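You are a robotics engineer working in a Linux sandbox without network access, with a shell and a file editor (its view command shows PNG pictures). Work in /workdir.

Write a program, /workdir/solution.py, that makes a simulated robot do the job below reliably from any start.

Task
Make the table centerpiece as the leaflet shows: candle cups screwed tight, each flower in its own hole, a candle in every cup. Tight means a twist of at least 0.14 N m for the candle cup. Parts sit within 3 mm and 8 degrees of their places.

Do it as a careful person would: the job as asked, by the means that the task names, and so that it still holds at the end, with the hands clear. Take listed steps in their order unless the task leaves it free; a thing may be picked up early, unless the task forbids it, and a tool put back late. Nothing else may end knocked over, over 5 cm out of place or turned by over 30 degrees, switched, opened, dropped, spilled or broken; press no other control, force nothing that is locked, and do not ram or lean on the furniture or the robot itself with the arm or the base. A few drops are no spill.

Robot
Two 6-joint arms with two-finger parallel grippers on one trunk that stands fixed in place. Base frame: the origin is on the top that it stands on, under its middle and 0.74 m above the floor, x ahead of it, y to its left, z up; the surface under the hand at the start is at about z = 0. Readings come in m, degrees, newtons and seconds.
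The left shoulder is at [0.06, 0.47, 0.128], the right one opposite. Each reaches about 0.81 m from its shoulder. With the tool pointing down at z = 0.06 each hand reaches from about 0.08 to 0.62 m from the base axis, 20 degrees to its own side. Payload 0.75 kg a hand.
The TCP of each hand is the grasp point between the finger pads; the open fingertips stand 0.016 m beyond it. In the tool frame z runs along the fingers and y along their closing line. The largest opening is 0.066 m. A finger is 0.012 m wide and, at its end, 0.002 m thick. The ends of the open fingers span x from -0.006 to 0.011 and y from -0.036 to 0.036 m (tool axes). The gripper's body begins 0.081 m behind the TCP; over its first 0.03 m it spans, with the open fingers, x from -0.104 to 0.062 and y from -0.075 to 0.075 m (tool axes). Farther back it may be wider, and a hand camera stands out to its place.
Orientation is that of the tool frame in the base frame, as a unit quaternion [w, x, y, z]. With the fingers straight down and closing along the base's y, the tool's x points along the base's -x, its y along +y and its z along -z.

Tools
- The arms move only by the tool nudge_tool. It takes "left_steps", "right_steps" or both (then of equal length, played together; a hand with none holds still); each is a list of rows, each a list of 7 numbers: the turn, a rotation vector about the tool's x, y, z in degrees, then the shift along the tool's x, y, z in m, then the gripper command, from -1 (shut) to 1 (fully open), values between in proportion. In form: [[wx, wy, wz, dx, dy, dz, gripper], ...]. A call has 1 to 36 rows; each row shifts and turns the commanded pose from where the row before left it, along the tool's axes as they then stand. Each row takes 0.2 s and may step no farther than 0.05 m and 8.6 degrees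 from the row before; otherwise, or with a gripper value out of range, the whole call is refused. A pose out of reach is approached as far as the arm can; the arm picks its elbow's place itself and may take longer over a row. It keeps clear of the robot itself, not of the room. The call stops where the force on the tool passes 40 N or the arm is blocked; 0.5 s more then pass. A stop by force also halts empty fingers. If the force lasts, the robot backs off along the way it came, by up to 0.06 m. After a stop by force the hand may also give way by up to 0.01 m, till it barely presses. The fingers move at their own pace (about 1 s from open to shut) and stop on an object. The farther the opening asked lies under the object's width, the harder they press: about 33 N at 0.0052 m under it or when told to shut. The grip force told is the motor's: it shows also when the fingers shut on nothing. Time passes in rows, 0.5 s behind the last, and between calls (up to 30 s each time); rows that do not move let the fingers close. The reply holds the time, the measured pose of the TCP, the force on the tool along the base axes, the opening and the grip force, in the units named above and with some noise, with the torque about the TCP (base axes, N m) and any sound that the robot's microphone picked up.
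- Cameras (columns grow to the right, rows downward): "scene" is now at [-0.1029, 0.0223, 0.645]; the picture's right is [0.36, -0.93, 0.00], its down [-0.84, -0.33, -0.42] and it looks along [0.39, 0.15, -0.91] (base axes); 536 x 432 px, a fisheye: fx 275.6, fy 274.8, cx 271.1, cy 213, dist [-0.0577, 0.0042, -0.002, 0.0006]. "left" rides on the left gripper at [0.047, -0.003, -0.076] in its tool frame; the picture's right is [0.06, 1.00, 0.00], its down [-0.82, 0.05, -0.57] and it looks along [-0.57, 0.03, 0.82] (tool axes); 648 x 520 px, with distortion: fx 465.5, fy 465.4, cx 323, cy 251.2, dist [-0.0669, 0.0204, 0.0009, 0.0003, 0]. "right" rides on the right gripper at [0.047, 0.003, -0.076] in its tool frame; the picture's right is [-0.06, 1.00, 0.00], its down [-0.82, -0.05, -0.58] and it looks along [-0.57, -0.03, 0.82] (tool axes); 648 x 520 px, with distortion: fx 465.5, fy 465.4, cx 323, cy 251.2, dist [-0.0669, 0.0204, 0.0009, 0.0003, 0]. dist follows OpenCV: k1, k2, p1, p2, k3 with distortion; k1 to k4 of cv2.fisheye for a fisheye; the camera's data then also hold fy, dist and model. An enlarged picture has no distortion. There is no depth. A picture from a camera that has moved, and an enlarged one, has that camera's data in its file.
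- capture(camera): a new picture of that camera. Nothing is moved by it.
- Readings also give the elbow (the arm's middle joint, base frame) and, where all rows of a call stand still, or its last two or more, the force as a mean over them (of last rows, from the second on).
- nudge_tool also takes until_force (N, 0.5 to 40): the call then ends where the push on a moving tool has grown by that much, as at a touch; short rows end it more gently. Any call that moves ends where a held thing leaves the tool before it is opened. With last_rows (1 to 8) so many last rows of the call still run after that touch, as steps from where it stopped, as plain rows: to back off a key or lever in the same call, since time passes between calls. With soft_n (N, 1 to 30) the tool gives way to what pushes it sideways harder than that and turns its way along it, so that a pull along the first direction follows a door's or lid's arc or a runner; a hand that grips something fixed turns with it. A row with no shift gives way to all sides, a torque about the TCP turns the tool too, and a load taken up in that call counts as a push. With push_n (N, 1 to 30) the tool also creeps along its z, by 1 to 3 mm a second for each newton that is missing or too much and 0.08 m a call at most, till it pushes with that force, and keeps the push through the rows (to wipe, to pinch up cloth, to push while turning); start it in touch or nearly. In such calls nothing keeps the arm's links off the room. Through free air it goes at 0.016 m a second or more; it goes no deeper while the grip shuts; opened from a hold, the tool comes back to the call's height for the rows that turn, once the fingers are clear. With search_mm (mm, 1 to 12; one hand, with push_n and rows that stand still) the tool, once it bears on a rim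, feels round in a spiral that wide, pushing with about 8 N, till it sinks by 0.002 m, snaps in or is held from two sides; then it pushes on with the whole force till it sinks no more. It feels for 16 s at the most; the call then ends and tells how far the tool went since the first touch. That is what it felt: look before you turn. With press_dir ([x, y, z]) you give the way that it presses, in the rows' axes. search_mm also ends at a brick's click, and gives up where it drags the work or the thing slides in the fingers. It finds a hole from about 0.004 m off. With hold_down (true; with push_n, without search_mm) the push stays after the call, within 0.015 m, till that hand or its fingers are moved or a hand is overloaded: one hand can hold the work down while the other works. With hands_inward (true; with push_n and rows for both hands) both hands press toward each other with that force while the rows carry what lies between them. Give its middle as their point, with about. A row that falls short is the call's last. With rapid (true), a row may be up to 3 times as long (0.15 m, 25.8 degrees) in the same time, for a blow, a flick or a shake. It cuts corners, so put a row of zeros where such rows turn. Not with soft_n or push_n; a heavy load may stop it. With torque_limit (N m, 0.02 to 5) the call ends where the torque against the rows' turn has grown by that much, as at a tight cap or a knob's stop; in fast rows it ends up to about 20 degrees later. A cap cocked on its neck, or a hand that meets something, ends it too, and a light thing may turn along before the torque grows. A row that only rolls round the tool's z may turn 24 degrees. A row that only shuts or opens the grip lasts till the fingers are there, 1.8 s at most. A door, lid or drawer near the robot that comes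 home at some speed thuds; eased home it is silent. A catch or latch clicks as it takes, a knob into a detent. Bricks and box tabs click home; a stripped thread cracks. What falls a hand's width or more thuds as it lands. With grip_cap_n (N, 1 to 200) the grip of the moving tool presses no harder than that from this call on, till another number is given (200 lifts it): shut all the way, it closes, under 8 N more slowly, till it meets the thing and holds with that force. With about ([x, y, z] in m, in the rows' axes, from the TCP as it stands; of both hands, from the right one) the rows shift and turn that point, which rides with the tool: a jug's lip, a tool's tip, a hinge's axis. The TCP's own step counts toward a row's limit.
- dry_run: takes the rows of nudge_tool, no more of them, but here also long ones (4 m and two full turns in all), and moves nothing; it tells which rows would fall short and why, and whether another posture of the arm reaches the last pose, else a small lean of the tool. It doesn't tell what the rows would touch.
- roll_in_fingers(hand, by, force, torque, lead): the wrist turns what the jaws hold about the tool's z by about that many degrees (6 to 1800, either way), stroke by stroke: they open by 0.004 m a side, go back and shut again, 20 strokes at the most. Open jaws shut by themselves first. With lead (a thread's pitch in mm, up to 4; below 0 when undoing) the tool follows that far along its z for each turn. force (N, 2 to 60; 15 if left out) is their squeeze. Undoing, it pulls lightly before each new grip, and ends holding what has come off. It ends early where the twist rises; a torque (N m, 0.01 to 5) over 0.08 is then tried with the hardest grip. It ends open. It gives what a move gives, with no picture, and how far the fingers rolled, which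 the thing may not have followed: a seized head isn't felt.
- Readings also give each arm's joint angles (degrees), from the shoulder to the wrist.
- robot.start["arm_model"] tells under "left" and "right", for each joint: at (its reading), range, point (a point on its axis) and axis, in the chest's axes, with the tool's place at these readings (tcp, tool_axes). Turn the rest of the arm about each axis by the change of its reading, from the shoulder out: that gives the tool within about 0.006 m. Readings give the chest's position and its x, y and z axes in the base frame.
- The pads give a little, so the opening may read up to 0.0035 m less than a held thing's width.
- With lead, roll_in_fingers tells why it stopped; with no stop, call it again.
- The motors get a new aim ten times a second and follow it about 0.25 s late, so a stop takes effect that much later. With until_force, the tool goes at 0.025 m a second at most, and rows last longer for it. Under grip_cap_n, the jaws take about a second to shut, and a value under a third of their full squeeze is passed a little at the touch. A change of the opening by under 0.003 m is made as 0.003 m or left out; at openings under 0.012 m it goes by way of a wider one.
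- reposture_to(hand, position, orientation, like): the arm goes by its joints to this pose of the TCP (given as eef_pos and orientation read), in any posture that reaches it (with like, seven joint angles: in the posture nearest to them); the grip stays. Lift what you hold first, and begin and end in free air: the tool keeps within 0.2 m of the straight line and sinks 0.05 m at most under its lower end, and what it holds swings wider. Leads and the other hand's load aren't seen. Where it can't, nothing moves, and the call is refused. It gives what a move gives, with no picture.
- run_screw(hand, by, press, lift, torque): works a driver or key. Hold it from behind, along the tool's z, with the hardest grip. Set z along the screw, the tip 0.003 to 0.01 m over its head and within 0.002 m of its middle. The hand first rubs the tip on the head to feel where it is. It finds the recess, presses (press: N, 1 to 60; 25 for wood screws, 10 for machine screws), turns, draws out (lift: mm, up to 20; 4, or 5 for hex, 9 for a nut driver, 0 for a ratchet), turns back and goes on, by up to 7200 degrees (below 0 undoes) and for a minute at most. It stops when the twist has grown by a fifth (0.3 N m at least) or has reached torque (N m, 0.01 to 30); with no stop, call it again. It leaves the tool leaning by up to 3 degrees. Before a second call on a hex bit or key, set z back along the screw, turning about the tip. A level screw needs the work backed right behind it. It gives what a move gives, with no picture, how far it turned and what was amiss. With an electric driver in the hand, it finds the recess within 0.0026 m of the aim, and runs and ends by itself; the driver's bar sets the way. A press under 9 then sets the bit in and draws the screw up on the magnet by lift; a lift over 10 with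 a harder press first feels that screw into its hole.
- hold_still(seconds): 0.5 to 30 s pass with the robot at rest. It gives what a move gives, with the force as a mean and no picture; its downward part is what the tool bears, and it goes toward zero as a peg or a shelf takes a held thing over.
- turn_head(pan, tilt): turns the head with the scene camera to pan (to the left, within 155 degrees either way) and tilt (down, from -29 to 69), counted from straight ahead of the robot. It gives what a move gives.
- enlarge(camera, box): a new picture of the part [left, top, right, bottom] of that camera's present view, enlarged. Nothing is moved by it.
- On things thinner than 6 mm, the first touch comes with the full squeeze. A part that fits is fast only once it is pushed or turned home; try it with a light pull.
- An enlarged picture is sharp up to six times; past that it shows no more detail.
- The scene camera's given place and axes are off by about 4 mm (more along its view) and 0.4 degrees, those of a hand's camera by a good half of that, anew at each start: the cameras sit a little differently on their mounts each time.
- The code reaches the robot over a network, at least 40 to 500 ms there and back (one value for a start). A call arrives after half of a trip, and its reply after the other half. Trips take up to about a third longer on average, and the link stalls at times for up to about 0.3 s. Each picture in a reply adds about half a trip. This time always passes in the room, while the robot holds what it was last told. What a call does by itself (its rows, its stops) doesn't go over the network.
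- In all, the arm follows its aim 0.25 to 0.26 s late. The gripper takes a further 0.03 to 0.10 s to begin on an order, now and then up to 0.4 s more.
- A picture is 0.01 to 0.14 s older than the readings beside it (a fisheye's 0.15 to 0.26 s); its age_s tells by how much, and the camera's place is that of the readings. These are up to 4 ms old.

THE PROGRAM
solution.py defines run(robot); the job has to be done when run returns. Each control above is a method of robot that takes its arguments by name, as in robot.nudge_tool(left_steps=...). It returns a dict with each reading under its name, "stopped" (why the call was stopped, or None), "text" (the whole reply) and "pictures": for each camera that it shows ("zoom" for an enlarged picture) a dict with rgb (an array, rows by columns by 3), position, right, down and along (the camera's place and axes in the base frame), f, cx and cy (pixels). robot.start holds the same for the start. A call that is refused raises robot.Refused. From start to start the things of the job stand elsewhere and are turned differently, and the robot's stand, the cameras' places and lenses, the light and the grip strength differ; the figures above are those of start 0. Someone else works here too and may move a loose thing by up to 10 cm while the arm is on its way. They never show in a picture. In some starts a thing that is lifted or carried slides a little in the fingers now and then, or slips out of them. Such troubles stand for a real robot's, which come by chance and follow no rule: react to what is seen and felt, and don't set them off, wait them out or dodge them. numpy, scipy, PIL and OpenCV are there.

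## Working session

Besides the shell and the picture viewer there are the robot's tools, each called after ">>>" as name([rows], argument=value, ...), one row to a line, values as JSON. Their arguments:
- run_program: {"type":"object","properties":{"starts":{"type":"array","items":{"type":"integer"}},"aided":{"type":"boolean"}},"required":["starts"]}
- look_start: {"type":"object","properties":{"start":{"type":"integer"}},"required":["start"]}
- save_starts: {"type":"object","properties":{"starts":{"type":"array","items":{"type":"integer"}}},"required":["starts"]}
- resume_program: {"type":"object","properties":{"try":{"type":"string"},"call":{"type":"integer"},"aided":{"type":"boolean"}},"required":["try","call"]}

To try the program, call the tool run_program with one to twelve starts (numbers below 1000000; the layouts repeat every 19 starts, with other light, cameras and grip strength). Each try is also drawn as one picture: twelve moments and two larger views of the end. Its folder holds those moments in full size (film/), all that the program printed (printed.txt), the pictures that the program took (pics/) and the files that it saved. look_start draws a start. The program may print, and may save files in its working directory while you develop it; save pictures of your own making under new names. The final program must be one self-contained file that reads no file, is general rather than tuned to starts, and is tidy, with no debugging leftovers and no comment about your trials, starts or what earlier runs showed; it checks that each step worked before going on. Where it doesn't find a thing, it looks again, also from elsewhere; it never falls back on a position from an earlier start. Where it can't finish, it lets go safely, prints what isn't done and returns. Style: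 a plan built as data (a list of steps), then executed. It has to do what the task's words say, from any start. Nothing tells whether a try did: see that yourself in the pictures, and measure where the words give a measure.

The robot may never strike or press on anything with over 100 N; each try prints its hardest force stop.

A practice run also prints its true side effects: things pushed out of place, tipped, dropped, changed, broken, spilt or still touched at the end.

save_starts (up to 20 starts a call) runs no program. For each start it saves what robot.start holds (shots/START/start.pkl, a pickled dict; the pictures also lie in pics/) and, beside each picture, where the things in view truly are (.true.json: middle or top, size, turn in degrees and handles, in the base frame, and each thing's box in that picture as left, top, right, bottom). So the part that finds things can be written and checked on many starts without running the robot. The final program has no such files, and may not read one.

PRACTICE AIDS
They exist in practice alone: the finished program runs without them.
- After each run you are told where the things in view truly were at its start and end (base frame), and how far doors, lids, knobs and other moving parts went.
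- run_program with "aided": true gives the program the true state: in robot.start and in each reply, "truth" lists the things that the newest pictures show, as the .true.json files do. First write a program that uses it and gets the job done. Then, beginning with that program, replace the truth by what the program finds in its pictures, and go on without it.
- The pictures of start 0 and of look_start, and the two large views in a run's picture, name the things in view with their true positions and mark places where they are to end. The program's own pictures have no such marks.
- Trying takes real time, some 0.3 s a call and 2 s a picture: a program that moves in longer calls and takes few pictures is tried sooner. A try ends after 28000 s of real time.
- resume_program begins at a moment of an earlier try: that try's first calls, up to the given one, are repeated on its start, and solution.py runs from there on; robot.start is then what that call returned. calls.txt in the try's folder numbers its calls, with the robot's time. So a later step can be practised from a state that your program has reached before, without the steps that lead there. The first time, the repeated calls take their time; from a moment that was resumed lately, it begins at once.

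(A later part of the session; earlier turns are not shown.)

```bash
cd /workdir && cat src/10_geometry.py src/20_arm.py src/60_motion.py
```

```text
"""Builds the table centerpiece with two arms.

The leaflet's steps are a list (PLAN) that is worked off in order. The robot first
calibrates both arms and all cameras on the planter. It then finds each part in its
pictures, picks it up, passes it from hand to hand until it is held the right way for
its seat, measures it in the fingers, fits it, and looks whether it sits.
"""
import copy
import itertools
from contextlib import suppress
from dataclasses import dataclass
from functools import cache, cached_property
from types import SimpleNamespace

import cv2
import numpy as np
from scipy.optimize import least_squares
from scipy.spatial.transform import Rotation

DEG = np.pi / 180
MM = 0.001
UP = np.array([0.0, 0.0, 1.0])


class Setback(Exception):
    """A step did not work out; it may be tried again after a new look."""


# ---------------------------------------------------------------- poses (4 x 4, also in stacks)

def turn(axis, angle):
    angle = np.asarray(angle, float)
    pose = np.zeros(angle.shape + (4, 4)) + np.eye(4)
    i, j = (axis + 1) % 3, (axis + 2) % 3
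    pose[..., i, i] = pose[..., j, j] = np.cos(angle)
    pose[..., j, i], pose[..., i, j] = np.sin(angle), -np.sin(angle)
    return pose


def shift(vector):
    vector = np.asarray(vector, float)
    pose = np.zeros(vector.shape[:-1] + (4, 4)) + np.eye(4)
    pose[..., :3, 3] = vector
    return pose


def invert(pose):
    back = np.zeros_like(pose) + np.eye(4)
    back[..., :3, :3] = np.swapaxes(pose[..., :3, :3], -1, -2)
    back[..., :3, 3] = -(back[..., :3, :3] @ pose[..., :3, 3:])[..., 0]
    return back


def carry(pose, points):
    """Points (one, or rows of them) from the pose's axes into the outer ones."""
    points = np.asarray(points, float)
    origin = pose[..., :3, 3] if points.ndim == 1 else pose[..., None, :3, 3]
    return points @ np.swapaxes(pose[..., :3, :3], -1, -2) + origin


def to_vector(pose):
    return np.concatenate([Rotation.from_matrix(pose[..., :3, :3]).as_rotvec(), pose[..., :3, 3]], -1)


def from_vector(vector):
    pose = shift(vector[..., 3:])
    pose[..., :3, :3] = Rotation.from_rotvec(vector[..., :3]).as_matrix()
    return pose


def length(vector):
    return np.linalg.norm(vector, axis=-1)


def unit(vector):
    return vector / (length(vector)[..., None] + 1e-12)


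def angle_between(a, b):
    return np.arccos(np.clip(np.sum(unit(a) * unit(b), -1), -1, 1))


def along(origin, axis):
    """A pose at the origin whose z runs along the axis."""
    axis = unit(np.asarray(axis, float))
    heading, lean = np.arctan2(axis[..., 1], axis[..., 0]), np.arccos(np.clip(axis[..., 2], -1, 1))
    return shift(origin) @ turn(2, heading) @ turn(1, lean) @ turn(2, -heading)


def mesh(*values):
    """All combinations of the values, as one flat array for each."""
    return [grid.ravel() for grid in np.meshgrid(*values, indexing="ij")]


def corners(centre, half):
    return centre + np.stack(mesh(*[(-1, 1)] * 3), 1) * half


# ---------------------------------------------------------------- the arms

FULL_OPENING = 0.066
FINGER_BALLS = MM * np.array(  # x, z and radius; they touch the finger's inner face
    [(x, z, radius) for z, radius, xs in [
        (14.3, 1.7, (-2, 2.5, 7)), (8, 2.7, (-4, 2, 8)), (0, 4.3, (-6, 1.5, 9)), (-10, 6.3, (-8, 10)),
        (-22, 8.8, (-11, 11)), (-36, 11.6, (-14, 13)), (-50, 14.5, (-17, 14)), (-66, 16, (-8, 8))] for x in xs])
PALM_BALLS = MM * np.array(  # x, y, z and radius: rail, camera, motor, bracket, wrist
    [(-6, y, -91, 25) for y in (-62, -37, -12, 12, 37, 62)]
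    + [(50, 0, -85, 17), (30, 0, -88, 14), (-12, 0, -120, 32), (-58, 0, -122, 27), (-92, 0, -118, 35),
       (0, 0, -155, 40), (0, 0, -200, 42)])
HAND_BALLS = 2 * len(FINGER_BALLS) + len(PALM_BALLS)
ARM_DOUBT = np.array(  # how far the joint readings, the camera's mount and the arm's base may be off
    [1.8 * DEG] * 6 + [0.25 * DEG] * 3 + [1.5 * MM] * 3 + [0.35 * DEG] * 3 + [2.5 * MM] * 3)
USUAL_LAG = DEG * np.array([  # command minus reading by joint: plain, by direction, by reach, by both
    [0.0, -0.8, -0.5, 0.0, 0.0, 0.0], [0.15, 0.9, 0.5, 0.2, 0.25, 0.15],
    [0.0, -0.4, 0.0, 0.0, 0.0, 0.0], [0.0, 0.4, 0.0, 0.0, 0.0, 0.0]])
SURE_PLAY = np.array([0.45, 0.9, 0.8, 0.3, 0.6, 0.4])  # the share of that lag that a short step has to take up
SLIP = DEG * np.array([0.06, 0.12, 0.2, 0.1, 0.15, 0.1])  # how far a short step may go wrong


def hand_balls(opening):
    """Balls (x, y, z, radius in the tool's axes) that fill the hand."""
    x, z, radius = FINGER_BALLS.T
    fingers = [np.stack([x, side * (opening / 2 + radius), z, radius], 1) for side in (1, -1)]
    return np.concatenate(fingers + [PALM_BALLS])


def place_balls(pose, balls):
    centres = carry(pose, balls[:, :3])
    return np.concatenate([centres, np.broadcast_to(balls[:, 3:], centres.shape[:-1] + (1,))], -1)


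class Arm:
    """Kinematics, calibration and state of one arm. Joints q and poses are the true ones."""

    def __init__(self, side, start):
        model = start["arm_model"][side]
        used = [0, 1, 3, 4, 5, 6]
        shoulder, elbow, wrist = (np.array(model["point"][i]) for i in (1, 3, 5))
        axes, tcp = np.array(model["axis"]), np.array(model["tcp"])
        self.side, self.used = side, used
        self.signs = np.sign([axes[0, 2], 1, 1, axes[4] @ (wrist - elbow), 1, axes[6] @ (tcp - wrist)])
        self.shoulder = shoulder + [0, 0, start["chest position"][2]]
        self.upper, self.fore, self.hand = length(elbow - shoulder), length(wrist - elbow), length(tcp - wrist)
        self.crook = model["at"][3] * DEG - angle_between(elbow - shoulder, wrist - elbow)
        self.low, self.high = (np.array(model["range"])[used] * DEG + [8 * DEG, -8 * DEG]).T
        self.low[2], self.low[4] = self.crook + 16 * DEG, 14 * DEG
        self.set_errors(np.zeros(len(ARM_DOUBT)))
        self.read(start)
        self.lens = start["pictures"][side]
        self.mount = invert(self.told) @ camera_pose(self.lens)
        self.aim, self.aim_known = self.told, False
        self.lag_sums = [np.eye(4) * np.ones((6, 1, 1)), USUAL_LAG.T.copy()]
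        self.grip = 1.0
        self.held = self.hold = self.pattern = None
        self.hold_is_sure = False

    def read(self, reply):
        w, x, y, z = reply[self.side + "_orientation"]
        self.told = shift(reply[self.side + "_eef_pos"])
        self.told[:3, :3] = Rotation.from_quat([x, y, z, w]).as_matrix()
        self.told_q = np.array(reply[self.side + "_joint angles"])[self.used] * self.signs * DEG
        self.opening = reply[self.side + "_gripper_width"]
        self.force = np.array(reply.get(self.side + "_mean force", reply[self.side + "_force"]))
        self.torque = np.array(reply[self.side + "_ft_torque"])

    def set_errors(self, errors):
        self.errors, self.offset = errors, errors[:6]
        self.mount_error, self.base = from_vector(errors[6:12]), shift(self.shoulder) @ from_vector(errors[12:])
        self.told_to_true = self.base @ shift(-self.shoulder)

    def corrected(self, told, told_q):
        return self.told_to_true @ told @ invert(self.tool(told_q)) @ self.tool(told_q + self.offset)

    @property
    def pose(self):
        return self.corrected(self.told, self.told_q)

    @property
    def q(self):
        return self.joints_at(self.pose, self.told_q + self.offset)

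    @property
    def eye(self):
        """The hand camera in the tool's axes."""
        return self.mount @ self.mount_error

    def links(self, q):
        upper = self.base @ turn(2, q[..., 0]) @ turn(1, q[..., 1] + self.crook)
        fore = upper @ shift(UP * self.upper) @ turn(1, q[..., 2] - self.crook)
        wrist = fore @ shift(UP * self.fore) @ turn(2, q[..., 3]) @ turn(1, q[..., 4]) @ turn(2, q[..., 5])
        return upper, fore, wrist @ shift(UP * self.hand)

    def tool(self, q):
        return self.links(q)[2]

    def solve(self, pose):
        """Joints for tool poses (elbow up, wrist not flipped), and whether they are within range."""
        pose = invert(self.base) @ pose
        wrist = pose[..., :3, 3] - self.hand * pose[..., :3, 2]
        cosine = (length(wrist) ** 2 - self.upper ** 2 - self.fore ** 2) / (2 * self.upper * self.fore)
        bend = np.arccos(np.clip(cosine, -1, 1))
        swing = np.arctan2(wrist[..., 1], wrist[..., 0])
        lean = (np.arctan2(length(wrist[..., :2]), wrist[..., 2])
                - np.arctan2(self.fore * np.sin(bend), self.upper + self.fore * np.cos(bend)))
        rest = turn(1, -lean - bend) @ turn(2, -swing) @ pose
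        q = np.stack([swing, lean - self.crook, bend + self.crook, np.arctan2(rest[..., 1, 2], rest[..., 0, 2]),
                      np.arccos(np.clip(rest[..., 2, 2], -1, 1)), np.arctan2(rest[..., 2, 1], -rest[..., 2, 0])], -1)
        return q, self.allows(q)

    def allows(self, q):
        return ((q > self.low) & (q < self.high)).all(-1)

    def joints_at(self, pose, near):
        q = self.solve(pose)[0]
        q = near + (q - near + np.pi) % (2 * np.pi) - np.pi
        return q if np.abs(q - near).max() < 15 * DEG else near

    def strain(self, q):
        """0 in an easy posture, growing to about 1 for each joint at its limit."""
        room = np.minimum(q - self.low, self.high - q) / (DEG * np.array([15, 15, 20, 30, 15, 20]))
        return (np.clip(1 - room, 0, 1) ** 2).sum(-1)

    def balls(self, q, opening=None, load=None):
        """Balls that fill hand, load and links. Without an opening: the hand and its load as they are."""
        if opening is None:
            opening = self.opening
            load = None if self.held is None else place_balls(self.hold, self.held.shape.balls)
        hand = hand_balls(opening) if load is None else np.concatenate([hand_balls(opening), load])
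        upper, fore, tool = self.links(q)
        fore_balls = np.array([(0, 0, z, 0.045) for z in np.linspace(0, self.fore - 0.05, 6)])
        upper_balls = np.array([(0, 0, z, 0.045) for z in np.linspace(0.14, self.upper - 0.055, 3)])
        return np.concatenate([place_balls(tool, hand), place_balls(fore, fore_balls),
                               place_balls(upper, upper_balls)], -2)

    def lag_terms(self, q, heading):
        reach = length(self.links(q)[1][..., :2, 2] * self.fore + self.links(q)[1][..., :2, 3] - self.shoulder[:2])
        reach = np.broadcast_to((reach[..., None] - 0.35) / 0.2, np.shape(heading))
        return np.stack([np.ones_like(reach), heading, reach, heading * reach], -1)

    def expected_lag(self, q, heading):
        """How far friction keeps each joint behind its command while it moves in that direction."""
        weights = np.linalg.solve(self.lag_sums[0], self.lag_sums[1][..., None])[..., 0]
        return (self.lag_terms(q, heading) * weights).sum(-1)

    def lag(self):
        aimed, reached = (self.joints_at(self.told_to_true @ pose, self.told_q) for pose in (self.aim, self.told))
        return aimed - reached

    def aims_for(self, q, lead):
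        return invert(self.told_to_true) @ self.tool(q - self.offset + lead)

    def resting_aim(self):
        """The command under which the arm stays where it is and presses on nothing."""
        return self.aims_for(self.q, self.expected_lag(self.q, np.zeros(6)))

    def learn_lag(self, heading, moved):
        terms = self.lag_terms(self.q, heading) * moved[:, None]
        self.lag_sums[0] += terms[:, :, None] * terms[:, None, :]
        self.lag_sums[1] += terms * self.lag()[:, None]

    def fine_step(self, point, weights, miss, tilt):
        """The joint step that best removes a small miss. Joints that stick and slip rest where they can."""
        q, lag = self.q, self.lag()
        tool, nudged = self.tool(q), self.tool(q + 1e-4 * np.eye(6))
        effect = np.concatenate([weights @ (carry(nudged, point) - carry(tool, point)).T,
                                 to_vector(nudged @ invert(tool))[:, :3].T / (2.2 * DEG)]) / 1e-4
        wanted = np.concatenate([weights @ miss, tilt / (2.2 * DEG)])
        moving = np.stack(mesh(*[(0, 1)] * 6), 1)
        parts = effect * moving[:, None, :]
        turned = np.swapaxes(parts, 1, 2)
        steps = np.linalg.solve(turned @ parts + np.eye(6) / (5 * DEG) ** 2, (turned @ wanted)[..., None])[..., 0]
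        play = np.maximum(np.sign(steps) * (self.expected_lag(q, np.sign(steps) * SURE_PLAY) - lag), 0)
        doubt = (SLIP * moving + 0.15 * play) * length(effect.T)
        return steps[np.argmin(length(steps @ effect.T - wanted) ** 2 + 0.5 * length(doubt) ** 2)]


# ---------------------------------------------------------------- room to move

def box_gap(pose, half, balls):
    outside = np.abs(carry(invert(pose), balls[..., :3])) - half
    return length(np.maximum(outside, 0)) + np.minimum(outside.max(-1), 0) - balls[..., 3]


def ball_gap(balls, others):
    """For each of the balls, the gap to the nearest of the others."""
    a, b = balls[..., :3], others[..., :3]
    square = (a * a).sum(-1)[..., None] + (b * b).sum(-1)[..., None, :] - 2 * a @ np.swapaxes(b, -1, -2)
    return (np.sqrt(np.maximum(square, 0)) - others[..., None, :, 3]).min(-1) - balls[..., 3]


class Room:
    """What the arms have to keep clear of."""

    def __init__(self, arms):
        self.posts = [((0, 0), 0.052, 0.12), ((-0.01, 0), 0.04, 0.6), ((-0.05, 0), 0.1, (0.56, 0.8))]
        self.own_boxes = []
        for arm in arms:
            self.posts += [(arm.shoulder[:2] + [0.006, 0], 0.11, 0.083), (arm.shoulder[:2], 0.05, 0.17)]
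            self.own_boxes.append((shift([arm.shoulder[0] - 0.13, arm.shoulder[1], 0]), np.array([0.07, 0.045, 0.085])))
        self.unknown = [(shift([0.4, 0, 0]), np.array([0.4, 0.7, 0.14])), (shift([0.75, 0, 0]), np.array([0.19, 0.4, 0.32]))]
        self.racks, self.leaflet = [], []
        self.planter = None
        self.things = []

    def blocks(self):
        """The boxes of the racks and the planter; each has its middle on the table."""
        planter = [] if self.planter is None else [(self.planter.pose @ shift(-UP * MOSS_HEIGHT), np.append(PLANTER_HALF, MOSS_HEIGHT))]
        return self.racks + planter

    def gaps(self, balls, without=(), floor=0.0, extra=None):
        """For each ball, the gap to the nearest surface."""
        x, y, z, radius = np.moveaxis(balls, -1, 0)
        gap = np.minimum(z - floor, np.minimum(0.78 - x, 0.7 - np.abs(y))) - radius
        for (centre_x, centre_y), width, height in self.posts:
            bottom, top = height if isinstance(height, tuple) else (-1, height)
            side, end = np.hypot(x - centre_x, y - centre_y) - width, np.maximum(z - top, bottom - z)
            outside = np.hypot(np.maximum(side, 0), np.maximum(end, 0)) + np.minimum(np.maximum(side, end), 0)
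            gap = np.minimum(gap, outside - radius)
        for pose, half in self.own_boxes + self.unknown + self.leaflet + self.blocks():
            gap = np.minimum(gap, box_gap(pose, half, balls))
        others = [thing.balls() for thing in self.things if not thing.holder and thing not in without]
        others = np.concatenate(others + [np.zeros((0, 4)) if extra is None else extra])
        low, high = balls[..., :3].reshape(-1, 3).min(0), balls[..., :3].reshape(-1, 3).max(0)
        others = others[((others[:, :3] > low - 0.13) & (others[:, :3] < high + 0.13)).all(1)]
        return np.minimum(gap, ball_gap(balls, others)) if len(others) else gap

    def ground(self, points):
        """The height of the surface under the points."""
        height = np.zeros(len(points))
        for pose, half in self.blocks():
            height[(np.abs(carry(invert(pose), points)[:, :2]) < half[:2]).all(1)] = half[2]
        return height

    def is_stud(self, picture, pixel):
        return length(carry(self.planter.pose, STUDS) - picture.at_height(pixel, MOSS_HEIGHT)).min() < 0.012

    def is_wall(self, picture, pixel, colour):
        """Whether the colour at the pixel is that of the planter's wall or its bow."""
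        spots = carry(invert(self.planter.pose), picture.at_height(pixel, np.arange(0, MOSS_HEIGHT + 0.001, 0.003)[:, None]))
        wall = np.abs((np.abs(spots[:, :2]) - PLANTER_HALF).max(1)) < 0.004
        return (wall & ((colour == "wax") | (colour == "pink") & (np.abs(spots[:, 0]) < 0.03) & (spots[:, 1] < 0))).any()

    def in_sight(self, origins, points, without=()):
        """By how much the lines from the points toward the origins miss everything."""
        steps = points[..., None, :] + unit(origins - points)[..., None, :] * np.arange(0.024, 0.2, 0.012)[:, None]
        return self.gaps(np.concatenate([steps, 0 * steps[..., :1]], -1), without).min(-1)


# ---------------------------------------------------------------- moving and looking

class Body:
    """The robot's controls: moves that keep clear of the room, and pictures with true poses."""

    def __init__(self, robot):
        self.robot = robot
        self.arms = [Arm(side, robot.start) for side in ("left", "right")]
        self.room = Room(self.arms)
        self.scene_lens = robot.start["pictures"]["scene"]
        self.scene_error = np.eye(4)
        self.chance = np.random.default_rng(0)
        self.sought = []  # where parts have been gone for; a place that failed is tried again last
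        self.pushed = []  # where racks or the planter stood when they were pushed
        self.whim = 0.0  # how much worse than the best a choice may be; it grows while tries fail

    def other(self, arm):
        return self.arms[arm is self.arms[0]]

    def call(self, control, **arguments):
        try:
            reply = getattr(self.robot, control)(**arguments)
        except self.robot.Refused as refusal:
            raise Setback(f"{control} was refused: {refusal}") from None
        if "left_eef_pos" in reply:
            for arm in self.arms:
                arm.read(reply)
        return reply

    def turn_head(self, pan, tilt):
        self.call("turn_head", pan=pan, tilt=tilt)
        self.scene_lens = self.call("capture", camera="scene")["pictures"]["scene"]

    def picture(self, arm=None, points=None):
        """A picture of the points (else of the whole view) by that arm's camera (else by the head's)."""
        lens = self.scene_lens if arm is None else arm.lens
        pose = camera_pose(lens) @ self.scene_error if arm is None else arm.pose @ arm.eye
        box = [0, 0, *lens["rgb"].shape[1::-1]] if points is None else lens_box(lens, pose, points)
        data = self.call("enlarge", camera="scene" if arm is None else arm.side, box=box)["pictures"]["zoom"]
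        if arm is None:
            return Picture(data, camera_pose(data) @ self.scene_error)
        arm.told = camera_pose(data) @ invert(arm.mount)
        return Picture(data, arm.pose @ arm.eye)

    def command(self, arm, aim):
        """Commands one pose outright, which is more exact than a row; gives whether the robot took it."""
        x, y, z, w = Rotation.from_matrix(aim[:3, :3]).as_quat().tolist()
        try:
            reply = self.call("reposture_to", hand=arm.side, position=aim[:3, 3].tolist(), orientation=[w, x, y, z],
                              like=np.insert(arm.told_q * arm.signs / DEG, 2, 0).tolist())
        except Setback:
            return False
        arm.aim, arm.aim_known = arm.told if reply["stopped"] else aim, not reply["stopped"]
        return True

    def reset_aim(self, arm):
        """Makes the commanded pose known again; rows only count from it."""
        self.command(arm, arm.resting_aim())

    def send(self, arm, aims, **options):
        """Commands these poses one after the other; gives why the robot stopped, if it did."""
        rows, last = [], arm.aim
        for aim in aims:
            step = to_vector(invert(last) @ aim)
            count = int(max(length(step[:3]) / (8.5 * DEG), length(step[3:]) / 0.049)) + 1
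            for part in last @ from_vector(step * np.arange(1, count + 1)[:, None] / count):
                step = to_vector(invert(last) @ part)
                rows.append(([*(step[:3] / DEG).tolist(), *step[3:].tolist(), arm.grip], part))
                last = part
        for first in range(0, len(rows), 36):
            chunk = rows[first:first + 36]
            reply = self.call("nudge_tool", **{arm.side + "_steps": [row for row, _ in chunk]}, **options)
            arm.aim = chunk[-1][1]
            miss = to_vector(invert(arm.told) @ arm.aim)
            if reply["stopped"] or length(miss[:3]) > 12 * DEG or length(miss[3:]) > 0.07:
                arm.aim, arm.aim_known = arm.told, False
                return reply["stopped"] or "the arm fell short of its aim"
        return None

    def follow(self, arm, path, far=False, fine=False, **options):
        """Takes the joints along the path, leading each by the lag of its friction."""
        if not arm.aim_known:
            self.reset_aim(arm)
        steps = np.diff(path, axis=0, prepend=arm.q[None])
        leads, lead, heading, run = [], arm.lag(), np.zeros(6), np.zeros(6)
        for q, step in zip(path, steps):
            new = np.where(np.abs(step) > 0.01 * DEG, np.sign(step), heading)
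            run, heading = np.where(new == heading, run, 0) + np.abs(step), new
            edge = arm.expected_lag(q, heading * (1 if far else SURE_PLAY))
            lead = np.where((heading * (edge - lead) > 0) | (run > 4 * DEG), edge, lead)
            leads.append(lead)
        aims = arm.aims_for(path, np.array(leads))
        if fine and self.command(arm, aims[-1]):
            return
        stopped = self.send(arm, aims if len(aims) == 1 else [*aims, aims[-1], aims[-1]], **options)
        if stopped:
            raise Setback(stopped)
        if arm.aim_known and far:
            arm.learn_lag(heading, run > 2.5 * DEG)

    def set_grip(self, arm, opening, force=200):
        arm.grip = float(np.clip(2 * opening / FULL_OPENING - 1, -1, 1))
        self.send(arm, [arm.aim], grip_cap_n=force)

    def clearance(self, arm, q, opening=None, load=None, without=(), floor=0.0, alone=False):
        """The arm's least gap to the room and (unless alone) to the other arm as it stands."""
        other = self.other(arm)
        extra = None if alone else other.balls(other.q)
        return self.room.gaps(arm.balls(q, opening, load), without, floor, extra).min(-1)

    def leg(self, arm, start, end, step=0.04):
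        """Joints along a straight line between two postures, a row apart."""
        poses = arm.tool(np.linspace(start, end, 13))
        moves = to_vector(invert(poses[:-1]) @ poses[1:])
        rows = max(length(moves[:, :3]).max() / (7.5 * DEG), length(moves[:, 3:]).max() / step)
        return np.linspace(start, end, int(12 * rows) + 2)[1:]

    def route(self, arm, goal):
        """Postures to pass on a clear way to the goal, or None."""
        start, floor = arm.q, 0.05
        ends = np.array([start, goal])
        end_gaps, end_points = self.clearance(arm, ends, floor=floor), arm.tool(ends)[:, :3, 3]

        def free(a, b):
            q = np.linspace(a, b, int(np.abs((b - a) * [3, 3, 2, 1.5, 1.5, 1]).max() / (5 * DEG)) + 3)
            away = length(arm.tool(q)[:, None, :3, 3] - end_points)
            need = np.minimum((end_gaps - 0.003 + 0.25 * away).min(1), 0.022)
            return all((self.clearance(arm, q[part], floor=floor) >= need[part]).all()
                       for part in (slice(2, None, 5), slice(None)) if len(q[part]))

        if free(start, goal):
            return [goal]
        raised = []
        for q in ends:
            lifted, ok = arm.solve(shift(UP * np.array([0.05, 0.1, 0.16])[:, None]) @ arm.tool(q))
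            backed = q + np.array([8, 16, 28])[:, None] * DEG * np.array([0, -1, 0.3, 0, 0, 0])
            ways = [way for way in (*lifted[ok], *backed[arm.allows(backed)]) if np.abs(way - q).max() < 60 * DEG]
            raised.append([q] + [way for way in ways if free(q, way)])
        pairs = sorted(itertools.product(*raised), key=lambda pair: travel(start, pair[0]) + travel(pair[1], goal))
        for a, b in pairs[1:16]:
            if free(a, b):
                return [a, b, goal]
        for spread in (15, 30, 50):
            vias = start + self.chance.uniform(0, 1, (150, 6)) * (goal - start)
            vias += self.chance.normal([0, -0.7, 0, 0, 0, 0], 1, (150, 6)) * spread * DEG
            vias = vias[arm.allows(vias)]
            vias = vias[self.clearance(arm, vias, floor=floor) > 0.03] if len(vias) else vias
            for via in sorted(vias, key=lambda q: travel(start, q) + travel(q, goal))[:25]:
                a = next((q for q in raised[0] if free(q, via)), None)
                b = None if a is None else next((q for q in raised[1] if free(via, q)), None)
                if b is not None:
                    return [a, via, b, goal]
        return None

    def go(self, arm, goal):
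        """Moves through free air to a posture."""
        stops = self.route(arm, goal)
        if stops is None:
            raise Setback("no clear way for the " + arm.side + " arm")
        legs = [self.leg(arm, a, b) for a, b in zip([arm.q] + stops, stops) if np.abs(a - b).max() > 0.01 * DEG]
        if legs:
            self.follow(arm, np.concatenate([np.concatenate([leg, leg[-1:]]) for leg in legs])[:-1], far=True)

    def trace(self, arm, poses, **options):
        """Moves the tool through poses that lie close together."""
        path = np.unwrap([arm.q, *arm.solve(poses)[0]], axis=0)
        if np.abs(np.diff(path, axis=0)).max() > 30 * DEG:
            raise Setback("the " + arm.side + " arm cannot follow that line")
        self.follow(arm, path[1:], **options)

    def slide(self, arm, pose, step=0.012):
        """Moves the tool along a straight line to a pose close by."""
        move = to_vector(invert(arm.pose) @ pose)
        count = int(max(length(move[3:]) / step, length(move[:3]) / (6 * DEG))) + 1
        self.trace(arm, arm.pose @ from_vector(move * np.arange(1, count + 1)[:, None] / count))

    def settle(self, arm, pose, point=(0, 0, 0), across=0.9 * MM, lengthwise=1.5 * MM, axis=UP, tries=8):
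        """Brings a point of the tool exactly to where it lies in that pose; gives whether it got there."""
        weights = np.eye(3) / across + np.outer(axis, axis) * (1 / lengthwise - 1 / across)
        for attempt in range(tries + 1):
            miss, tilt = carry(pose, point) - carry(arm.pose, point), to_vector(pose @ invert(arm.pose))[:3]
            if length(weights @ miss) < 1 and length(tilt) < 2.2 * DEG:
                return True
            if attempt < tries:
                self.follow(arm, (arm.q + arm.fine_step(point, weights, miss, tilt))[None], fine=length(miss) < 0.012)
        return False

    def park(self, arm):
        """Takes the arm to the side, out of the head's view of the table and the other arm's way."""
        home = arm.solve(shift([arm.shoulder[0] + 0.2, arm.shoulder[1], 0.3]) @ turn(1, np.pi))[0]
        home[5] = np.clip(arm.q[5], -40 * DEG, 40 * DEG)
        if np.abs(arm.q - home)[:5].max() > 6 * DEG:
            self.go(arm, home)

    def viewpoints(self, arm, point, distances, leans):
        """Postures from which the hand camera looks at the point past its fingers, with the camera's places."""
        distance, lean, heading, roll = mesh(distances, leans, np.arange(0, 360, 30) * DEG, np.arange(0, 360, 30) * DEG)
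        camera = (shift(point) @ turn(2, heading) @ turn(1, np.pi - lean) @ turn(2, roll)
                  @ shift(-UP * distance[:, None]) @ turn(0, -8 * DEG))
        q, ok = arm.solve(camera @ invert(arm.eye))
        return q[ok], camera[ok, :3, 3]


def travel(start, end):
    """A measure of the time that a move between two postures takes."""
    return length((end - start) * [1.6, 1.6, 1.2, 1, 1, 0.8])
```

```bash
cd /workdir && cat src/70_survey.py src/80_handling.py
```

```text
# ---------------------------------------------------------------- getting to know the place

class Surveyor(Body):
    """Finds the planter, calibrates the robot on it and keeps the map of the table."""

    def find_planter(self):
        for pan, tilt in ((0, 60), (12, 52), (-12, 66)):
            self.turn_head(pan, tilt)
            pose = rough_planter(self.picture(points=corners([0.3, 0, 0], [0.3, 0.42, 0])))
            if pose is not None:
                picture = self.picture(points=carry(pose, corners(0, [0.19, 0.1, 0])))
                rings = find_rings(picture, pose)
                if rings is not None:
                    self.room.planter = Planter(picture, pose, rings)
                    return picture, rings
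        raise Setback("the planter was not found")

    def sight_planter(self, arm, count):
        """Looks at the planter from postures that differ as much as they can."""
        planter, options = self.room.planter, []
        for x in (-0.08, 0, 0.08):
            options.append(self.viewpoints(arm, carry(planter.pose, [x, 0, 0]), (0.24, 0.33), DEG * np.array([15, 32, 48]))[0])
        options = self.chance.permutation(np.concatenate(options))[:500]
        options = options[(self.clearance(arm, options) > 0.03) & (arm.strain(options) < 0.5)]
        scaled, chosen = options * [2, 2, 2, 1.5, 1.5, 0.6], [0]
        for _ in range(min(count, len(options)) - 1):
            chosen.append(np.argmax(length(scaled[:, None] - scaled[chosen]).min(1)))
        left, found = list(options[chosen]), []
        while left:
            goal = left.pop(int(np.argmin(travel(arm.q, np.array(left)))))
            try:
                self.go(arm, goal)
            except Setback:
                continue
            picture = self.picture(arm)
            located = planter.locate(picture)
            if located is not None and len(located[1]) >= 40:
                found.append((picture, (arm.told, arm.told_q, located[0], located[1].mean(0))))
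        self.park(arm)
        return found

    def get_ready(self):
        for arm in self.arms:
            self.reset_aim(arm)
            self.park(arm)
        picture, rings = self.find_planter()
        planter, found = self.room.planter, {}
        for arm in self.arms:
            found[arm.side] = self.sight_planter(arm, 9)
            if len(found[arm.side]) < 6:
                found[arm.side] += self.sight_planter(arm, 9)
            if len(found[arm.side]) < 4:
                raise Setback("the " + arm.side + " camera could not be calibrated")
        sightings = {side: [sighting for _, sighting in views] for side, views in found.items()}
        planter.pose, misses = calibrate(self.arms, sightings, planter.pose)
        if np.percentile(np.abs(misses), 90) > 6:
            for arm in self.arms:
                arm.set_errors(0 * arm.errors)
            raise Setback("the sightings of the planter do not agree")
        self.scene_error = invert(picture.pose) @ fit_camera(
            picture, carry(planter.pose, rings[0]), rings[1], picture.pose, np.array([0.4 * DEG] * 3 + [0.005] * 3))
        views = [view for side in found for view in found[side]]
        for view, sighting in views:
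            view.pose = planter.pose @ sighting[2]
        note("calib", misses=misses, sightings=sightings, errors=[a.errors for a in self.arms], planter=planter.pose, scene=self.scene_error)
        self.map_table()
        self.find_bow([picture] + [view for view, _ in views])
        return True

    def find_bow(self, pictures):
        """Turns the planter's axes so that the bow lies toward -y."""
        planter = self.room.planter
        for side, enough in ((None, 2.5), (-1, 2.0), (1, 0.8), (-1, 0.8), (1, 0.2)):
            if side is not None:
                wall = carry(planter.pose, [0, side * (PLANTER_HALF[1] + 0.008), -0.02])
                pictures += self.look_at(wall, 1, leans=(25, 40), facing=side * planter.pose[:3, 1])
            lead = sum(planter.bow_evidence(picture, -1) - planter.bow_evidence(picture, 1) for picture in pictures)
            say("bow", side, lead)
            if abs(lead) > enough:
                return planter.turn_round() if lead < 0 else None
        raise Setback("the bow was not found")

    def move_planter(self, pose):
        """Enters a new pose of the planter in the map; what is seated goes with it."""
        for thing in self.seated():
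            thing.pose = pose @ invert(self.room.planter.pose) @ thing.pose
        self.room.planter.pose = pose

    def follow_planter(self, picture):
        pose = self.room.planter.seen_in(picture)
        if pose is not None:
            self.move_planter(pose)
        return pose is not None

    def track_planter(self):
        """Finds the planter again in the head's view."""
        before = self.room.planter.pose
        if not self.follow_planter(self.picture(points=carry(before, corners(0, [0.21, 0.12, 0])))):
            pose = rough_planter(self.picture(points=corners([0.3, 0, 0], [0.3, 0.42, 0])))
            if pose is not None and length(pose[:3, 3] - before[:3, 3]) > 0.02:
                self.move_planter(pose @ turn(2, np.pi * (pose[:3, 0] @ before[:3, 0] < 0)))
                self.follow_planter(self.picture(points=carry(pose, corners(0, [0.21, 0.12, 0]))))

    def seated(self):
        return [thing for thing in self.room.things if thing.seat]

    def loose(self, shape=None):
        return [thing for thing in self.room.things if not thing.seat and not thing.holder and shape in (None, thing.shape)]

    def map_table(self):
        """Maps the table anew from the head's view, with the arms out of the way."""
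        room = self.room
        for arm in self.arms:
            self.park(arm)
        self.track_planter()
        tiles = [self.picture(points=corners([x, y, 0], [0.19, 0.23, 0])) for x in (0.14, 0.48) for y in (0.42, 0, -0.42)]
        leaflet = find_leaflet(tiles, room)
        room.racks, room.leaflet = find_racks(tiles, room), [leaflet] if leaflet else room.leaflet
        room.unknown = [] if room.leaflet else room.unknown[-1:]
        room.things = [thing for thing in room.things if thing.seat or thing.holder]
        room.things += recognise(tiles, room, room.things)

    def look_at(self, point, count, arms=None, leans=(8, 22, 36), facing=None, half=0.07):
        """Up to that many pictures of the point by a hand camera, from directions well apart."""
        pictures, near = [], [thing for thing in self.room.things if length(thing.middle - point) < 0.03]
        for arm in sorted(arms or self.arms, key=lambda arm: length(arm.shoulder - point)):
            if arm.held or len(pictures) == count:
                continue
            q, eyes = self.viewpoints(arm, point, (0.22, 0.28), DEG * np.array(leans))
            if not len(q):
                continue
            costs = 3 * arm.strain(q) + 100 * np.clip(0.02 - self.room.in_sight(eyes, point, near), 0, 0.03)
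            costs[self.clearance(arm, q, FULL_OPENING, floor=0.05) < 0.015] = np.inf
            if facing is not None:
                costs[unit(eyes - point) @ facing < 0.33] = np.inf
            for _ in range(count + 2):
                apart = np.min([angle_between(eyes - point, seen.origin - point) for seen in pictures] or [np.ones(len(q))], 0)
                ranks = costs + 0.5 * travel(arm.q, q) + 12 * np.maximum(38 * DEG - apart, 0) + self.chance.uniform(0, 0.4, len(q))
                best = np.argmin(np.where(apart > 15 * DEG, ranks, np.inf))
                if len(pictures) == count or not np.isfinite(costs[best]) or apart[best] <= 15 * DEG:
                    break
                costs[best] = np.inf
                if self.route(arm, q[best]) is not None:
                    self.go(arm, q[best])
                    if arm.grip < 1:
                        self.set_grip(arm, FULL_OPENING)
                    pictures.append(self.picture(arm, corners(point, [half, half, 0.03])))
            if len(pictures) < count:
                self.park(arm)
        return pictures

    def study(self, thing, arm):
        """Looks closely at a part and mends the map round it; gives the part as it truly lies."""
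        point, room = thing.middle, self.room
        self.park(self.other(arm))
        pictures = self.look_at(point, 2, [arm])
        if len(pictures) < 2:
            raise Setback("no good view of the " + thing.shape.name)
        room.racks = [fit_rack(rack, pictures) if box_gap(*rack, thing.balls()).min() < 0.04 else rack for rack in room.racks]
        old = self.loose()
        found = [new for new in recognise(pictures, room, self.seated())
                 if all(picture.shows(new.middle, 20) for picture in pictures)]
        for other in old:
            if other is thing or any(new.shape.colour == other.shape.colour and length(new.middle - other.middle) < 0.035 for new in found):
                room.things.remove(other)
        room.things += found
        found = [new for new in found if new.shape is thing.shape and not new.seat]
        if not found:
            raise Setback("the " + thing.shape.name + " is not where it seemed to be")
        return min(found, key=lambda new: length(new.middle - point))

    def nearest_arm(self, thing):
        return min(self.arms, key=lambda arm: length(arm.shoulder - thing.middle))

    def search(self, shape):
        """Looks for such a part with the hand cameras; first at doubtful things of its colour and where the head cannot see."""
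        x, y = mesh(np.arange(0.02, 0.7, 0.025), np.arange(-0.6, 0.61, 0.025))
        spots = np.stack([x, y, 0 * x], 1)
        spots[:, 2] = self.room.ground(spots) + 0.02
        spots = spots[self.room.gaps(np.pad(spots, ((0, 0), (0, 1))), self.loose()) > 0.008]
        wanted = 1.0 + 30 * (self.room.in_sight(camera_pose(self.scene_lens)[:3, 3], spots) < 0.012)
        alike = [other for other in SHAPES if other.colour == shape.colour]
        for thing in self.loose():
            wanted[np.argmin(length(spots - thing.middle))] += 2000 * (1 - thing.quality) * (thing.shape in alike)
        wanted *= self.chance.uniform(0.7, 1.3, len(spots))
        nearby = length(spots[:, None] - spots) < 0.09
        for _ in range(16):
            best = np.argmax(nearby @ wanted * (wanted > 0) + wanted)
            for picture in self.look_at(spots[best], 1, half=0.16):
                wanted[picture.shows(spots, 30) & (self.room.in_sight(picture.origin, spots) > 0.012)] = 0
                for thing in recognise([picture], self.room, self.seated(), alike):
                    if thing.shape is shape:
                        with suppress(Setback):
                            return self.study(thing, self.nearest_arm(thing))
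            wanted[nearby[best]] *= 0.2
        raise Setback("no " + shape.name + " was found")


# ---------------------------------------------------------------- picking up and passing on

SPINS = turn(2, np.arange(0, 360, 15) * DEG)
APPROACH = 0.06
LEEWAY = 0.016  # how much wider than a part the fingers open round it
PUSH = 0.017  # how far a rack is moved to make room for the fingers


def backed(pose, distance=APPROACH):
    return pose @ shift(-UP * distance)


def raised(pose, height):
    return shift(UP * height) @ pose


def reachable(arm, *stages):
    """Joints for the first of these stacks of tool poses, whether the arm can go through them all, and its strain."""
    solved = [arm.solve(stage) for stage in stages]
    q = solved[0][0]
    ok = np.all([fine & (np.abs(other - q).max(-1) < 50 * DEG) for other, fine in solved], 0)
    return q, ok, np.max([arm.strain(other) for other, _ in solved], 0)


def hands_apart(hold, width, grip):
    """For each spin about the part's axis: a cost for a second hand to take it by that grip (infinite if it can't)."""
    taker = hold @ SPINS @ invert(grip.hold)
    fingers, room = len(hand_balls(0)) - len(PALM_BALLS), []
    for giver_pose, giver_width, taker_pose, taker_width in (
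            (np.eye(4), width, taker, grip.width + LEEWAY), (np.eye(4), width, backed(taker, 0.02), grip.width + LEEWAY),
            (np.eye(4), width + 0.01, taker, grip.width), (backed(np.eye(4), 0.02), width + 0.01, taker, grip.width)):
        gaps = ball_gap(place_balls(taker_pose, hand_balls(taker_width)), place_balls(giver_pose, hand_balls(giver_width)))
        room.append(np.minimum(gaps[:, :fingers].min(1) / 0.008, (gaps[:, fingers:].min(1) - 0.015) / 0.035))
    room = np.min(room, 0)
    return np.where((room > 0.25) & (taker[:, 2, 2] < 0.1), 1 - np.minimum(room, 1), np.inf)


@cache
def pass_costs(shape):
    """What it costs to pass the part from each of its grips to each other."""
    return 1 + np.array([[hands_apart(a.hold, a.width, b).min() for b in shape.grips] for a in shape.grips])


class Handler(Surveyor):
    """Picks parts up, measures them in the fingers, passes them from hand to hand and lays them down."""

    def ways_to_take(self, arm, thing):
        """Ways to pick the part up as it lies: cost, index of the grip, the tool's pose and its opening."""
        ways = []
        for index, grip in enumerate(thing.shape.grips):
            poses = thing.pose @ SPINS @ invert(grip.hold)
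            q, ok, strain = reachable(arm, poses, backed(poses), raised(poses, 0.05))
            ok &= poses[:, 2, 2] < -0.55
            poses = poses[ok]
            effort = strain[ok] + 1.5 * (1 + poses[:, 2, 2]) + 3 * poses[:, 2, 1] ** 2 + 0.03 * np.abs(q[ok, 5])
            for opening, risk in ((grip.width + LEEWAY, 0), (grip.width + 0.007, 1)) if ok.any() else ():
                gap = np.min([self.clearance(arm, arm.solve(backed(poses, back))[0], opening, without=[thing], floor=-0.003, alone=True)
                              for back in (0, 0.02, APPROACH)], 0)
                balls = place_balls(poses, hand_balls(opening))
                fits = (gap > -0.004) & ((balls[..., 2] - balls[..., 3]).min(1) > -0.003)
                costs = effort + risk + 2 * np.clip(1 - gap / 0.007, 0, None) ** 2
                ways += [(cost, index, pose, opening) for cost, pose in zip(costs[fits], poses[fits])]
        return ways

    def ways_to_push(self, block, thing):
        """Ways to push the block away from the part with shut fingers: cost, arm, the tool's first pose and the push."""
        pose, half = block
        beside = carry(invert(pose), thing.middle)[:2]
        axis = np.argmax(np.abs(beside) - half[:2])
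        wall = pose @ turn(2, (axis + 2 * (beside[axis] < 0)) * np.pi / 2)
        y, lean, sway, spin = mesh(np.linspace(-1, 1, 13) * (half[1 - axis] - 0.012), DEG * np.array([0, 12]),
                                   DEG * np.array([-25, 0, 25]), np.arange(4) * np.pi / 2)
        tips = np.stack([0 * y + half[axis] + 0.016, y, 0 * y + half[2] - 0.014], 1)
        poses = backed(wall @ shift(tips) @ turn(1, lean) @ turn(0, np.pi + sway) @ turn(2, spin), 0.016)
        push = shift(-wall[:3, 0] * (0.01 + PUSH))
        behind = carry(wall, [(-half[axis] - PUSH / 2, y, 0.016) for y in np.linspace(-1, 1, 9) * (half[1 - axis] - 0.004)])
        crowding = 100 * max(PUSH / 2 - self.room.gaps(np.pad(behind, ((0, 0), (0, 1)))).min(), 0) + 2 * (half[1] != FLOWER_RACK[1])
        ways = []
        for arm in self.arms:
            q, ok, strain = reachable(arm, poses, raised(poses, APPROACH), push @ poses)
            gap = np.min([self.clearance(arm, arm.solve(stage)[0], 0, alone=True)
                          for stage in (poses, raised(poses, APPROACH), raised(push @ poses, 0.02))], 0)
            costs = crowding + strain + 20 * np.abs(y - carry(invert(wall), thing.middle)[1] / 2) + np.abs(sway) - 100 * np.minimum(gap, 0.008)
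            ways += [(costs[index], arm, poses[index], push) for index in np.flatnonzero(ok & (gap > 0.003))]
        return ways

    def make_room(self, thing):
        """Eases what the part lies against a little away from it, twice at the most; gives whether it did."""
        ways = [(*way, block[0][:3, 3]) for block in self.room.blocks()
                if box_gap(*block, thing.balls()).min() < 0.015 and sum(length(block[0][:3, 3] - place) < 0.05 for place in self.pushed) < 2
                for way in self.ways_to_push(block, thing)]
        if not ways:
            return False
        cost, arm, pose, push, place = min(ways, key=lambda way: way[0])
        say("push", place, push[:3, 3], arm.side, pose[:3, 3], "cost", cost)
        self.park(self.other(arm))
        self.set_grip(arm, 0.003)
        self.go(arm, arm.solve(raised(pose, APPROACH))[0])
        self.close_in(arm, pose, UP * 0.016)
        self.pushed.append(place)
        self.slide(arm, push @ pose, 0.003)
        self.slide(arm, raised(shift(0.7 * push[:3, 3]) @ pose, 0.02), 0.005)
        self.lift(arm, 0.04)
        return True

    def shut_on(self, arm, thing, grip):
        """Shuts the fingers and makes sure that the part is between them."""
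        hold, opening = invert(arm.pose) @ thing.pose, arm.opening
        self.set_grip(arm, 0, thing.shape.squeeze)
        say("shut", arm.side, thing.shape.name, grip.station, grip.angle, "w", arm.opening, "off", (carry(hold, UP * grip.station) - carry(grip.hold, UP * grip.station)) * 1e3)
        if not max(grip.width - 0.011, 0.003) < arm.opening < grip.width + 0.006:
            self.set_grip(arm, opening)
            raise Setback("the fingers missed the " + thing.shape.name)
        if not thing.holder:
            hold = invert(arm.pose) @ thing.pose
            hold = shift([0, -carry(hold, UP * grip.station)[1], 0]) @ hold
        arm.held, arm.hold_is_sure, thing.holder = thing, False, arm
        arm.hold = hold @ turn(2, np.arctan2(-hold[1, 0], hold[1, 1]))

    def let_go(self, arm, extra=LEEWAY):
        thing = arm.held
        self.send(arm, [arm.resting_aim()])
        if thing.holder is arm:
            thing.pose, thing.holder = arm.pose @ arm.hold, None
        arm.held = arm.hold = None
        self.set_grip(arm, arm.opening + extra)
        self.reset_aim(arm)

    def lift(self, arm, height=APPROACH):
        self.slide(arm, raised(arm.pose, height), 0.008)

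    def line_up(self, arm, pose, point):
        """Gets the open fingers exactly round a part."""
        self.settle(arm, pose, point, 1.2 * MM, 1.5 * MM, pose[:3, 2], tries=5)
        if length(carry(arm.pose, point) - carry(pose, point)) > 4 * MM:
            raise Setback("the fingers did not get round the part")

    def close_in(self, arm, pose, point):
        """Brings the open fingers from before a part round it."""
        self.slide(arm, backed(pose, 0.028))
        self.settle(arm, backed(pose, 0.028), point, MM, 4 * MM, pose[:3, 2], tries=4)
        self.slide(arm, pose, 0.007)
        self.line_up(arm, pose, point)

    def pick_up(self, arm, thing, grip, pose, opening):
        self.park(self.other(arm))
        self.set_grip(arm, opening)
        self.go(arm, arm.solve(backed(pose))[0])
        last = self.picture(arm, carry(thing.pose, corners(thing.shape.middle, [0.03, 0.03, 0.045])))
        floor = self.room.ground(thing.middle[None])[0] - 0.002
        alone, quality = fit_part(thing.shape, thing.pose, [last], [2 * MM] * 3, [0.03] * 3, floor=floor)
        say("hover", round(quality, 2), round(thing.quality, 2), (carry(alone, thing.shape.middle) - thing.middle) * 1e3)
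        note("fit", pose=alone, shape=thing.shape.name, pics=[last.n])
        if quality < 0.3 or length(carry(alone, thing.shape.middle) - thing.middle) > 4 * MM:
            raise Setback("the " + thing.shape.name + " has been moved")
        self.close_in(arm, pose, carry(grip.hold, UP * grip.station))
        self.shut_on(arm, thing, grip)
        self.lift(arm, 0.055)

    def held_picture(self, arm, eye):
        """A picture of what the arm holds by that camera, told in the tool's axes."""
        box = carry(arm.pose @ arm.hold, arm.held.shape.points[::9]) + corners(0, 0.014)[:, None]
        return self.picture(eye, box.reshape(-1, 3)).within(arm.pose)

    def measure(self, arm, witness=None):
        """Measures how the part lies in the fingers, by the arm's own camera and a witness arm's."""
        shape = arm.held.shape
        pictures = [self.held_picture(arm, eye) for eye in (arm, witness) if eye]
        hold, quality, arm.hold_is_sure = fit_held(shape, arm.hold, pictures)
        note("fit", pose=arm.pose @ hold, shape=shape.name, pics=[p.n for p in pictures])
        say("measure", arm.side, len(pictures), "q", round(quality, 2), arm.hold_is_sure, "moved", ((hold[:3, 3] - arm.hold[:3, 3]) * 1e3).round(1), "ang %.0f" % (np.arctan2(-hold[0, 2], -hold[2, 2]) / DEG), "w", arm.opening, truth_error(pictures[0], shape, arm.pose @ hold))
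        if quality < 0.3:
            arm.hold_is_sure = False
            raise Setback("the " + shape.name + " is not seen well in the fingers")
        arm.hold, arm.pattern = hold, petal_pattern(pictures[0], carry(hold, shape.middle))

    def drift(self, arm):
        """How far the held flower has moved in the fingers since it was measured. Before moss a stem doesn't show, but petals do."""
        pattern = petal_pattern(self.held_picture(arm, arm), carry(arm.hold, arm.held.shape.middle))
        _, best, _, spot = cv2.minMaxLoc(cv2.matchTemplate(pattern, arm.pattern[20:-20, 20:-20], cv2.TM_CCOEFF_NORMED))
        say("pattern", round(best, 2), np.subtract(spot, 20))
        return length(np.subtract(spot, 20)) * PATTERN_STEP if best > 0.4 else np.inf

    def check_hold(self, arm):
        """Looks whether the part still lies in the fingers as measured."""
        if arm.held.shape in FLOWERS:
            arm.hold_is_sure = self.drift(arm) < 0.5 * MM
        else:
            self.measure(arm)

    def meeting(self, giver, grip):
        """A posture in which the giver can offer its part, and the taker's spin about that part."""
        taker, count = self.other(giver), 6000
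        costs = hands_apart(giver.hold, giver.opening, grip)
        if not np.isfinite(costs).any():
            raise Setback("the hands cannot meet")
        spins = self.chance.choice(np.flatnonzero(costs < costs.min() + 0.4), count)
        offers = shift(self.chance.uniform([0.17, -0.14, 0.15], [0.42, 0.14, 0.3], (count, 3)))
        offers[:, :3, :3] = Rotation.from_quat(self.chance.normal(size=(count, 4))).as_matrix()
        takes = offers @ giver.hold @ SPINS[spins] @ invert(grip.hold)
        (q, ok, strain), (taker_q, taker_ok, taker_strain) = (
            reachable(arm, poses, backed(poses, APPROACH + 0.01)) for arm, poses in ((giver, offers), (taker, takes)))
        costs = (costs[spins] + 2 * (strain + taker_strain) + 0.08 * (travel(giver.q, q) + travel(taker.q, taker_q))
                 + 3 * offers[:, 2, 3] + 0.5 * (offers[:, 2, 2] + takes[:, 2, 2]))
        for index in sorted(np.flatnonzero(ok & taker_ok), key=costs.__getitem__)[:60]:
            own, others = giver.balls(q[index]), taker.balls(taker_q[index], grip.width + LEEWAY)
            waiting = taker.balls(taker.solve(backed(takes[index]))[0], grip.width + LEEWAY)
            links = min(ball_gap(own[-9:], others).min(), ball_gap(others[-9:], own).min())
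            if min(self.room.gaps(np.concatenate([own, others, waiting]), floor=0.04).min(), links) > 0.025:
                return q[index], SPINS[spins[index]]
        raise Setback("no place was found for the hands to meet")

    def offer(self, giver, grip):
        """Holds the part out to the other hand and measures it from both; gives that hand's spin about it."""
        taker = self.other(giver)
        posture, spin = self.meeting(giver, grip)
        if self.route(giver, posture) is None:
            self.park(taker)
        self.go(giver, posture)
        self.set_grip(taker, grip.width + LEEWAY)
        self.go(taker, taker.solve(backed(giver.pose @ giver.hold @ spin @ invert(grip.hold)))[0])
        self.measure(giver, taker)
        return spin

    def hand_over(self, giver, grip):
        taker, thing = self.other(giver), giver.held
        spin = self.offer(giver, grip)
        thing.pose = giver.pose @ giver.hold
        pose = thing.pose @ spin @ invert(grip.hold)
        if not reachable(taker, pose, taker.pose)[1] or hands_apart(giver.hold @ spin, giver.opening, grip)[0] > 1:
            raise Setback("the " + thing.shape.name + " has shifted in the fingers")
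        self.close_in(taker, pose, carry(grip.hold, UP * grip.station))
        self.shut_on(taker, thing, grip)
        self.let_go(giver, 0.01)
        self.slide(giver, backed(giver.pose), 0.008)
        self.measure(taker, giver)

    def put_down(self, arm):
        """Lays the part on a free spot of the table, as near to both arms and to its usual way to lie as can be."""
        shape, count = arm.held.shape, 4000
        self.park(self.other(arm))
        rests = self.chance.choice(np.flatnonzero(shape.rest_levels == 0), count)
        rests[::2] = self.chance.choice(np.flatnonzero((shape.rest_levels == 0) & ~shape.rest_is_odd), count // 2)
        spots = self.chance.normal([0.25, 0, 0], [0.1, 0.17, 0], (count, 3)) + UP * (shape.rest_heights[rests, None] + MM)
        parts = shift(spots) @ shape.rests[rests]
        poses = parts @ self.chance.choice(SPINS, count) @ invert(arm.hold)
        q, ok, strain = reachable(arm, poses, raised(poses, APPROACH))
        usual = shape.rests[~shape.rest_is_odd][0, 2, 2] * (shape is not CANDLE)
        costs = strain + 5 * np.abs(spots[:, 1]) + 3 * np.abs(np.arccos(parts[:, 2, 2]) - np.arccos(usual))
        ok &= (spots[:, 0] > 0.12) & (self.room.gaps(place_balls(parts, shape.balls), floor=-1).min(1) > 0.03)
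        for index in sorted(np.flatnonzero(ok), key=costs.__getitem__)[:400]:
            if self.clearance(arm, q[index], arm.opening + LEEWAY, floor=-0.003) > 0.002:
                say("put down", shape.name, spots[index], "tilt %.0f" % (np.arccos(parts[index, 2, 2]) / DEG))
                self.go(arm, arm.solve(raised(poses[index], APPROACH))[0])
                self.slide(arm, raised(poses[index], 0.01))
                self.slide(arm, poses[index], 0.003)
                self.let_go(arm)
                return self.lift(arm)
        raise Setback("no free spot was found for the " + shape.name)

    def back_out(self, arm):
        """Takes a hand that stands close to something a little way back, straight up or along its fingers."""
        if self.clearance(arm, arm.q, floor=0.03) < 0.015:
            ways = shift(np.array([0.06 * UP, 0.03 * UP, *(np.outer([0.03, 0.06], -arm.pose[:3, 2]))])) @ arm.pose
            q, ok = arm.solve(ways)
            ok &= np.abs(q - arm.q).max(1) < 45 * DEG
            gaps = np.minimum(self.clearance(arm, q), 0.03) + np.minimum(self.clearance(arm, (q + arm.q) / 2), 0.01)
            if ok.any():
                self.slide(arm, ways[np.argmax(np.where(ok, gaps, -1))], 0.008)

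    def recover(self):
        """After a setback: finds out what the hands still hold, and gets them clear."""
        self.call("hold_still", seconds=1)
        for arm in self.arms:
            if arm.held and arm.opening < 0.003:
                say("LOST", arm.held.shape.name)
                if arm.held.holder is arm:
                    arm.held.holder = self.other(arm) if self.other(arm).held else None
                arm.held = arm.hold = None
                self.set_grip(arm, 0.03)
        for arm in self.arms:
            if arm.held and (arm.held.holder is not arm or arm.held.seat):
                self.let_go(arm, 0.01)
        for arm in sorted(self.arms, key=lambda arm: bool(arm.held)):
            with suppress(Setback):
                self.back_out(arm)
```

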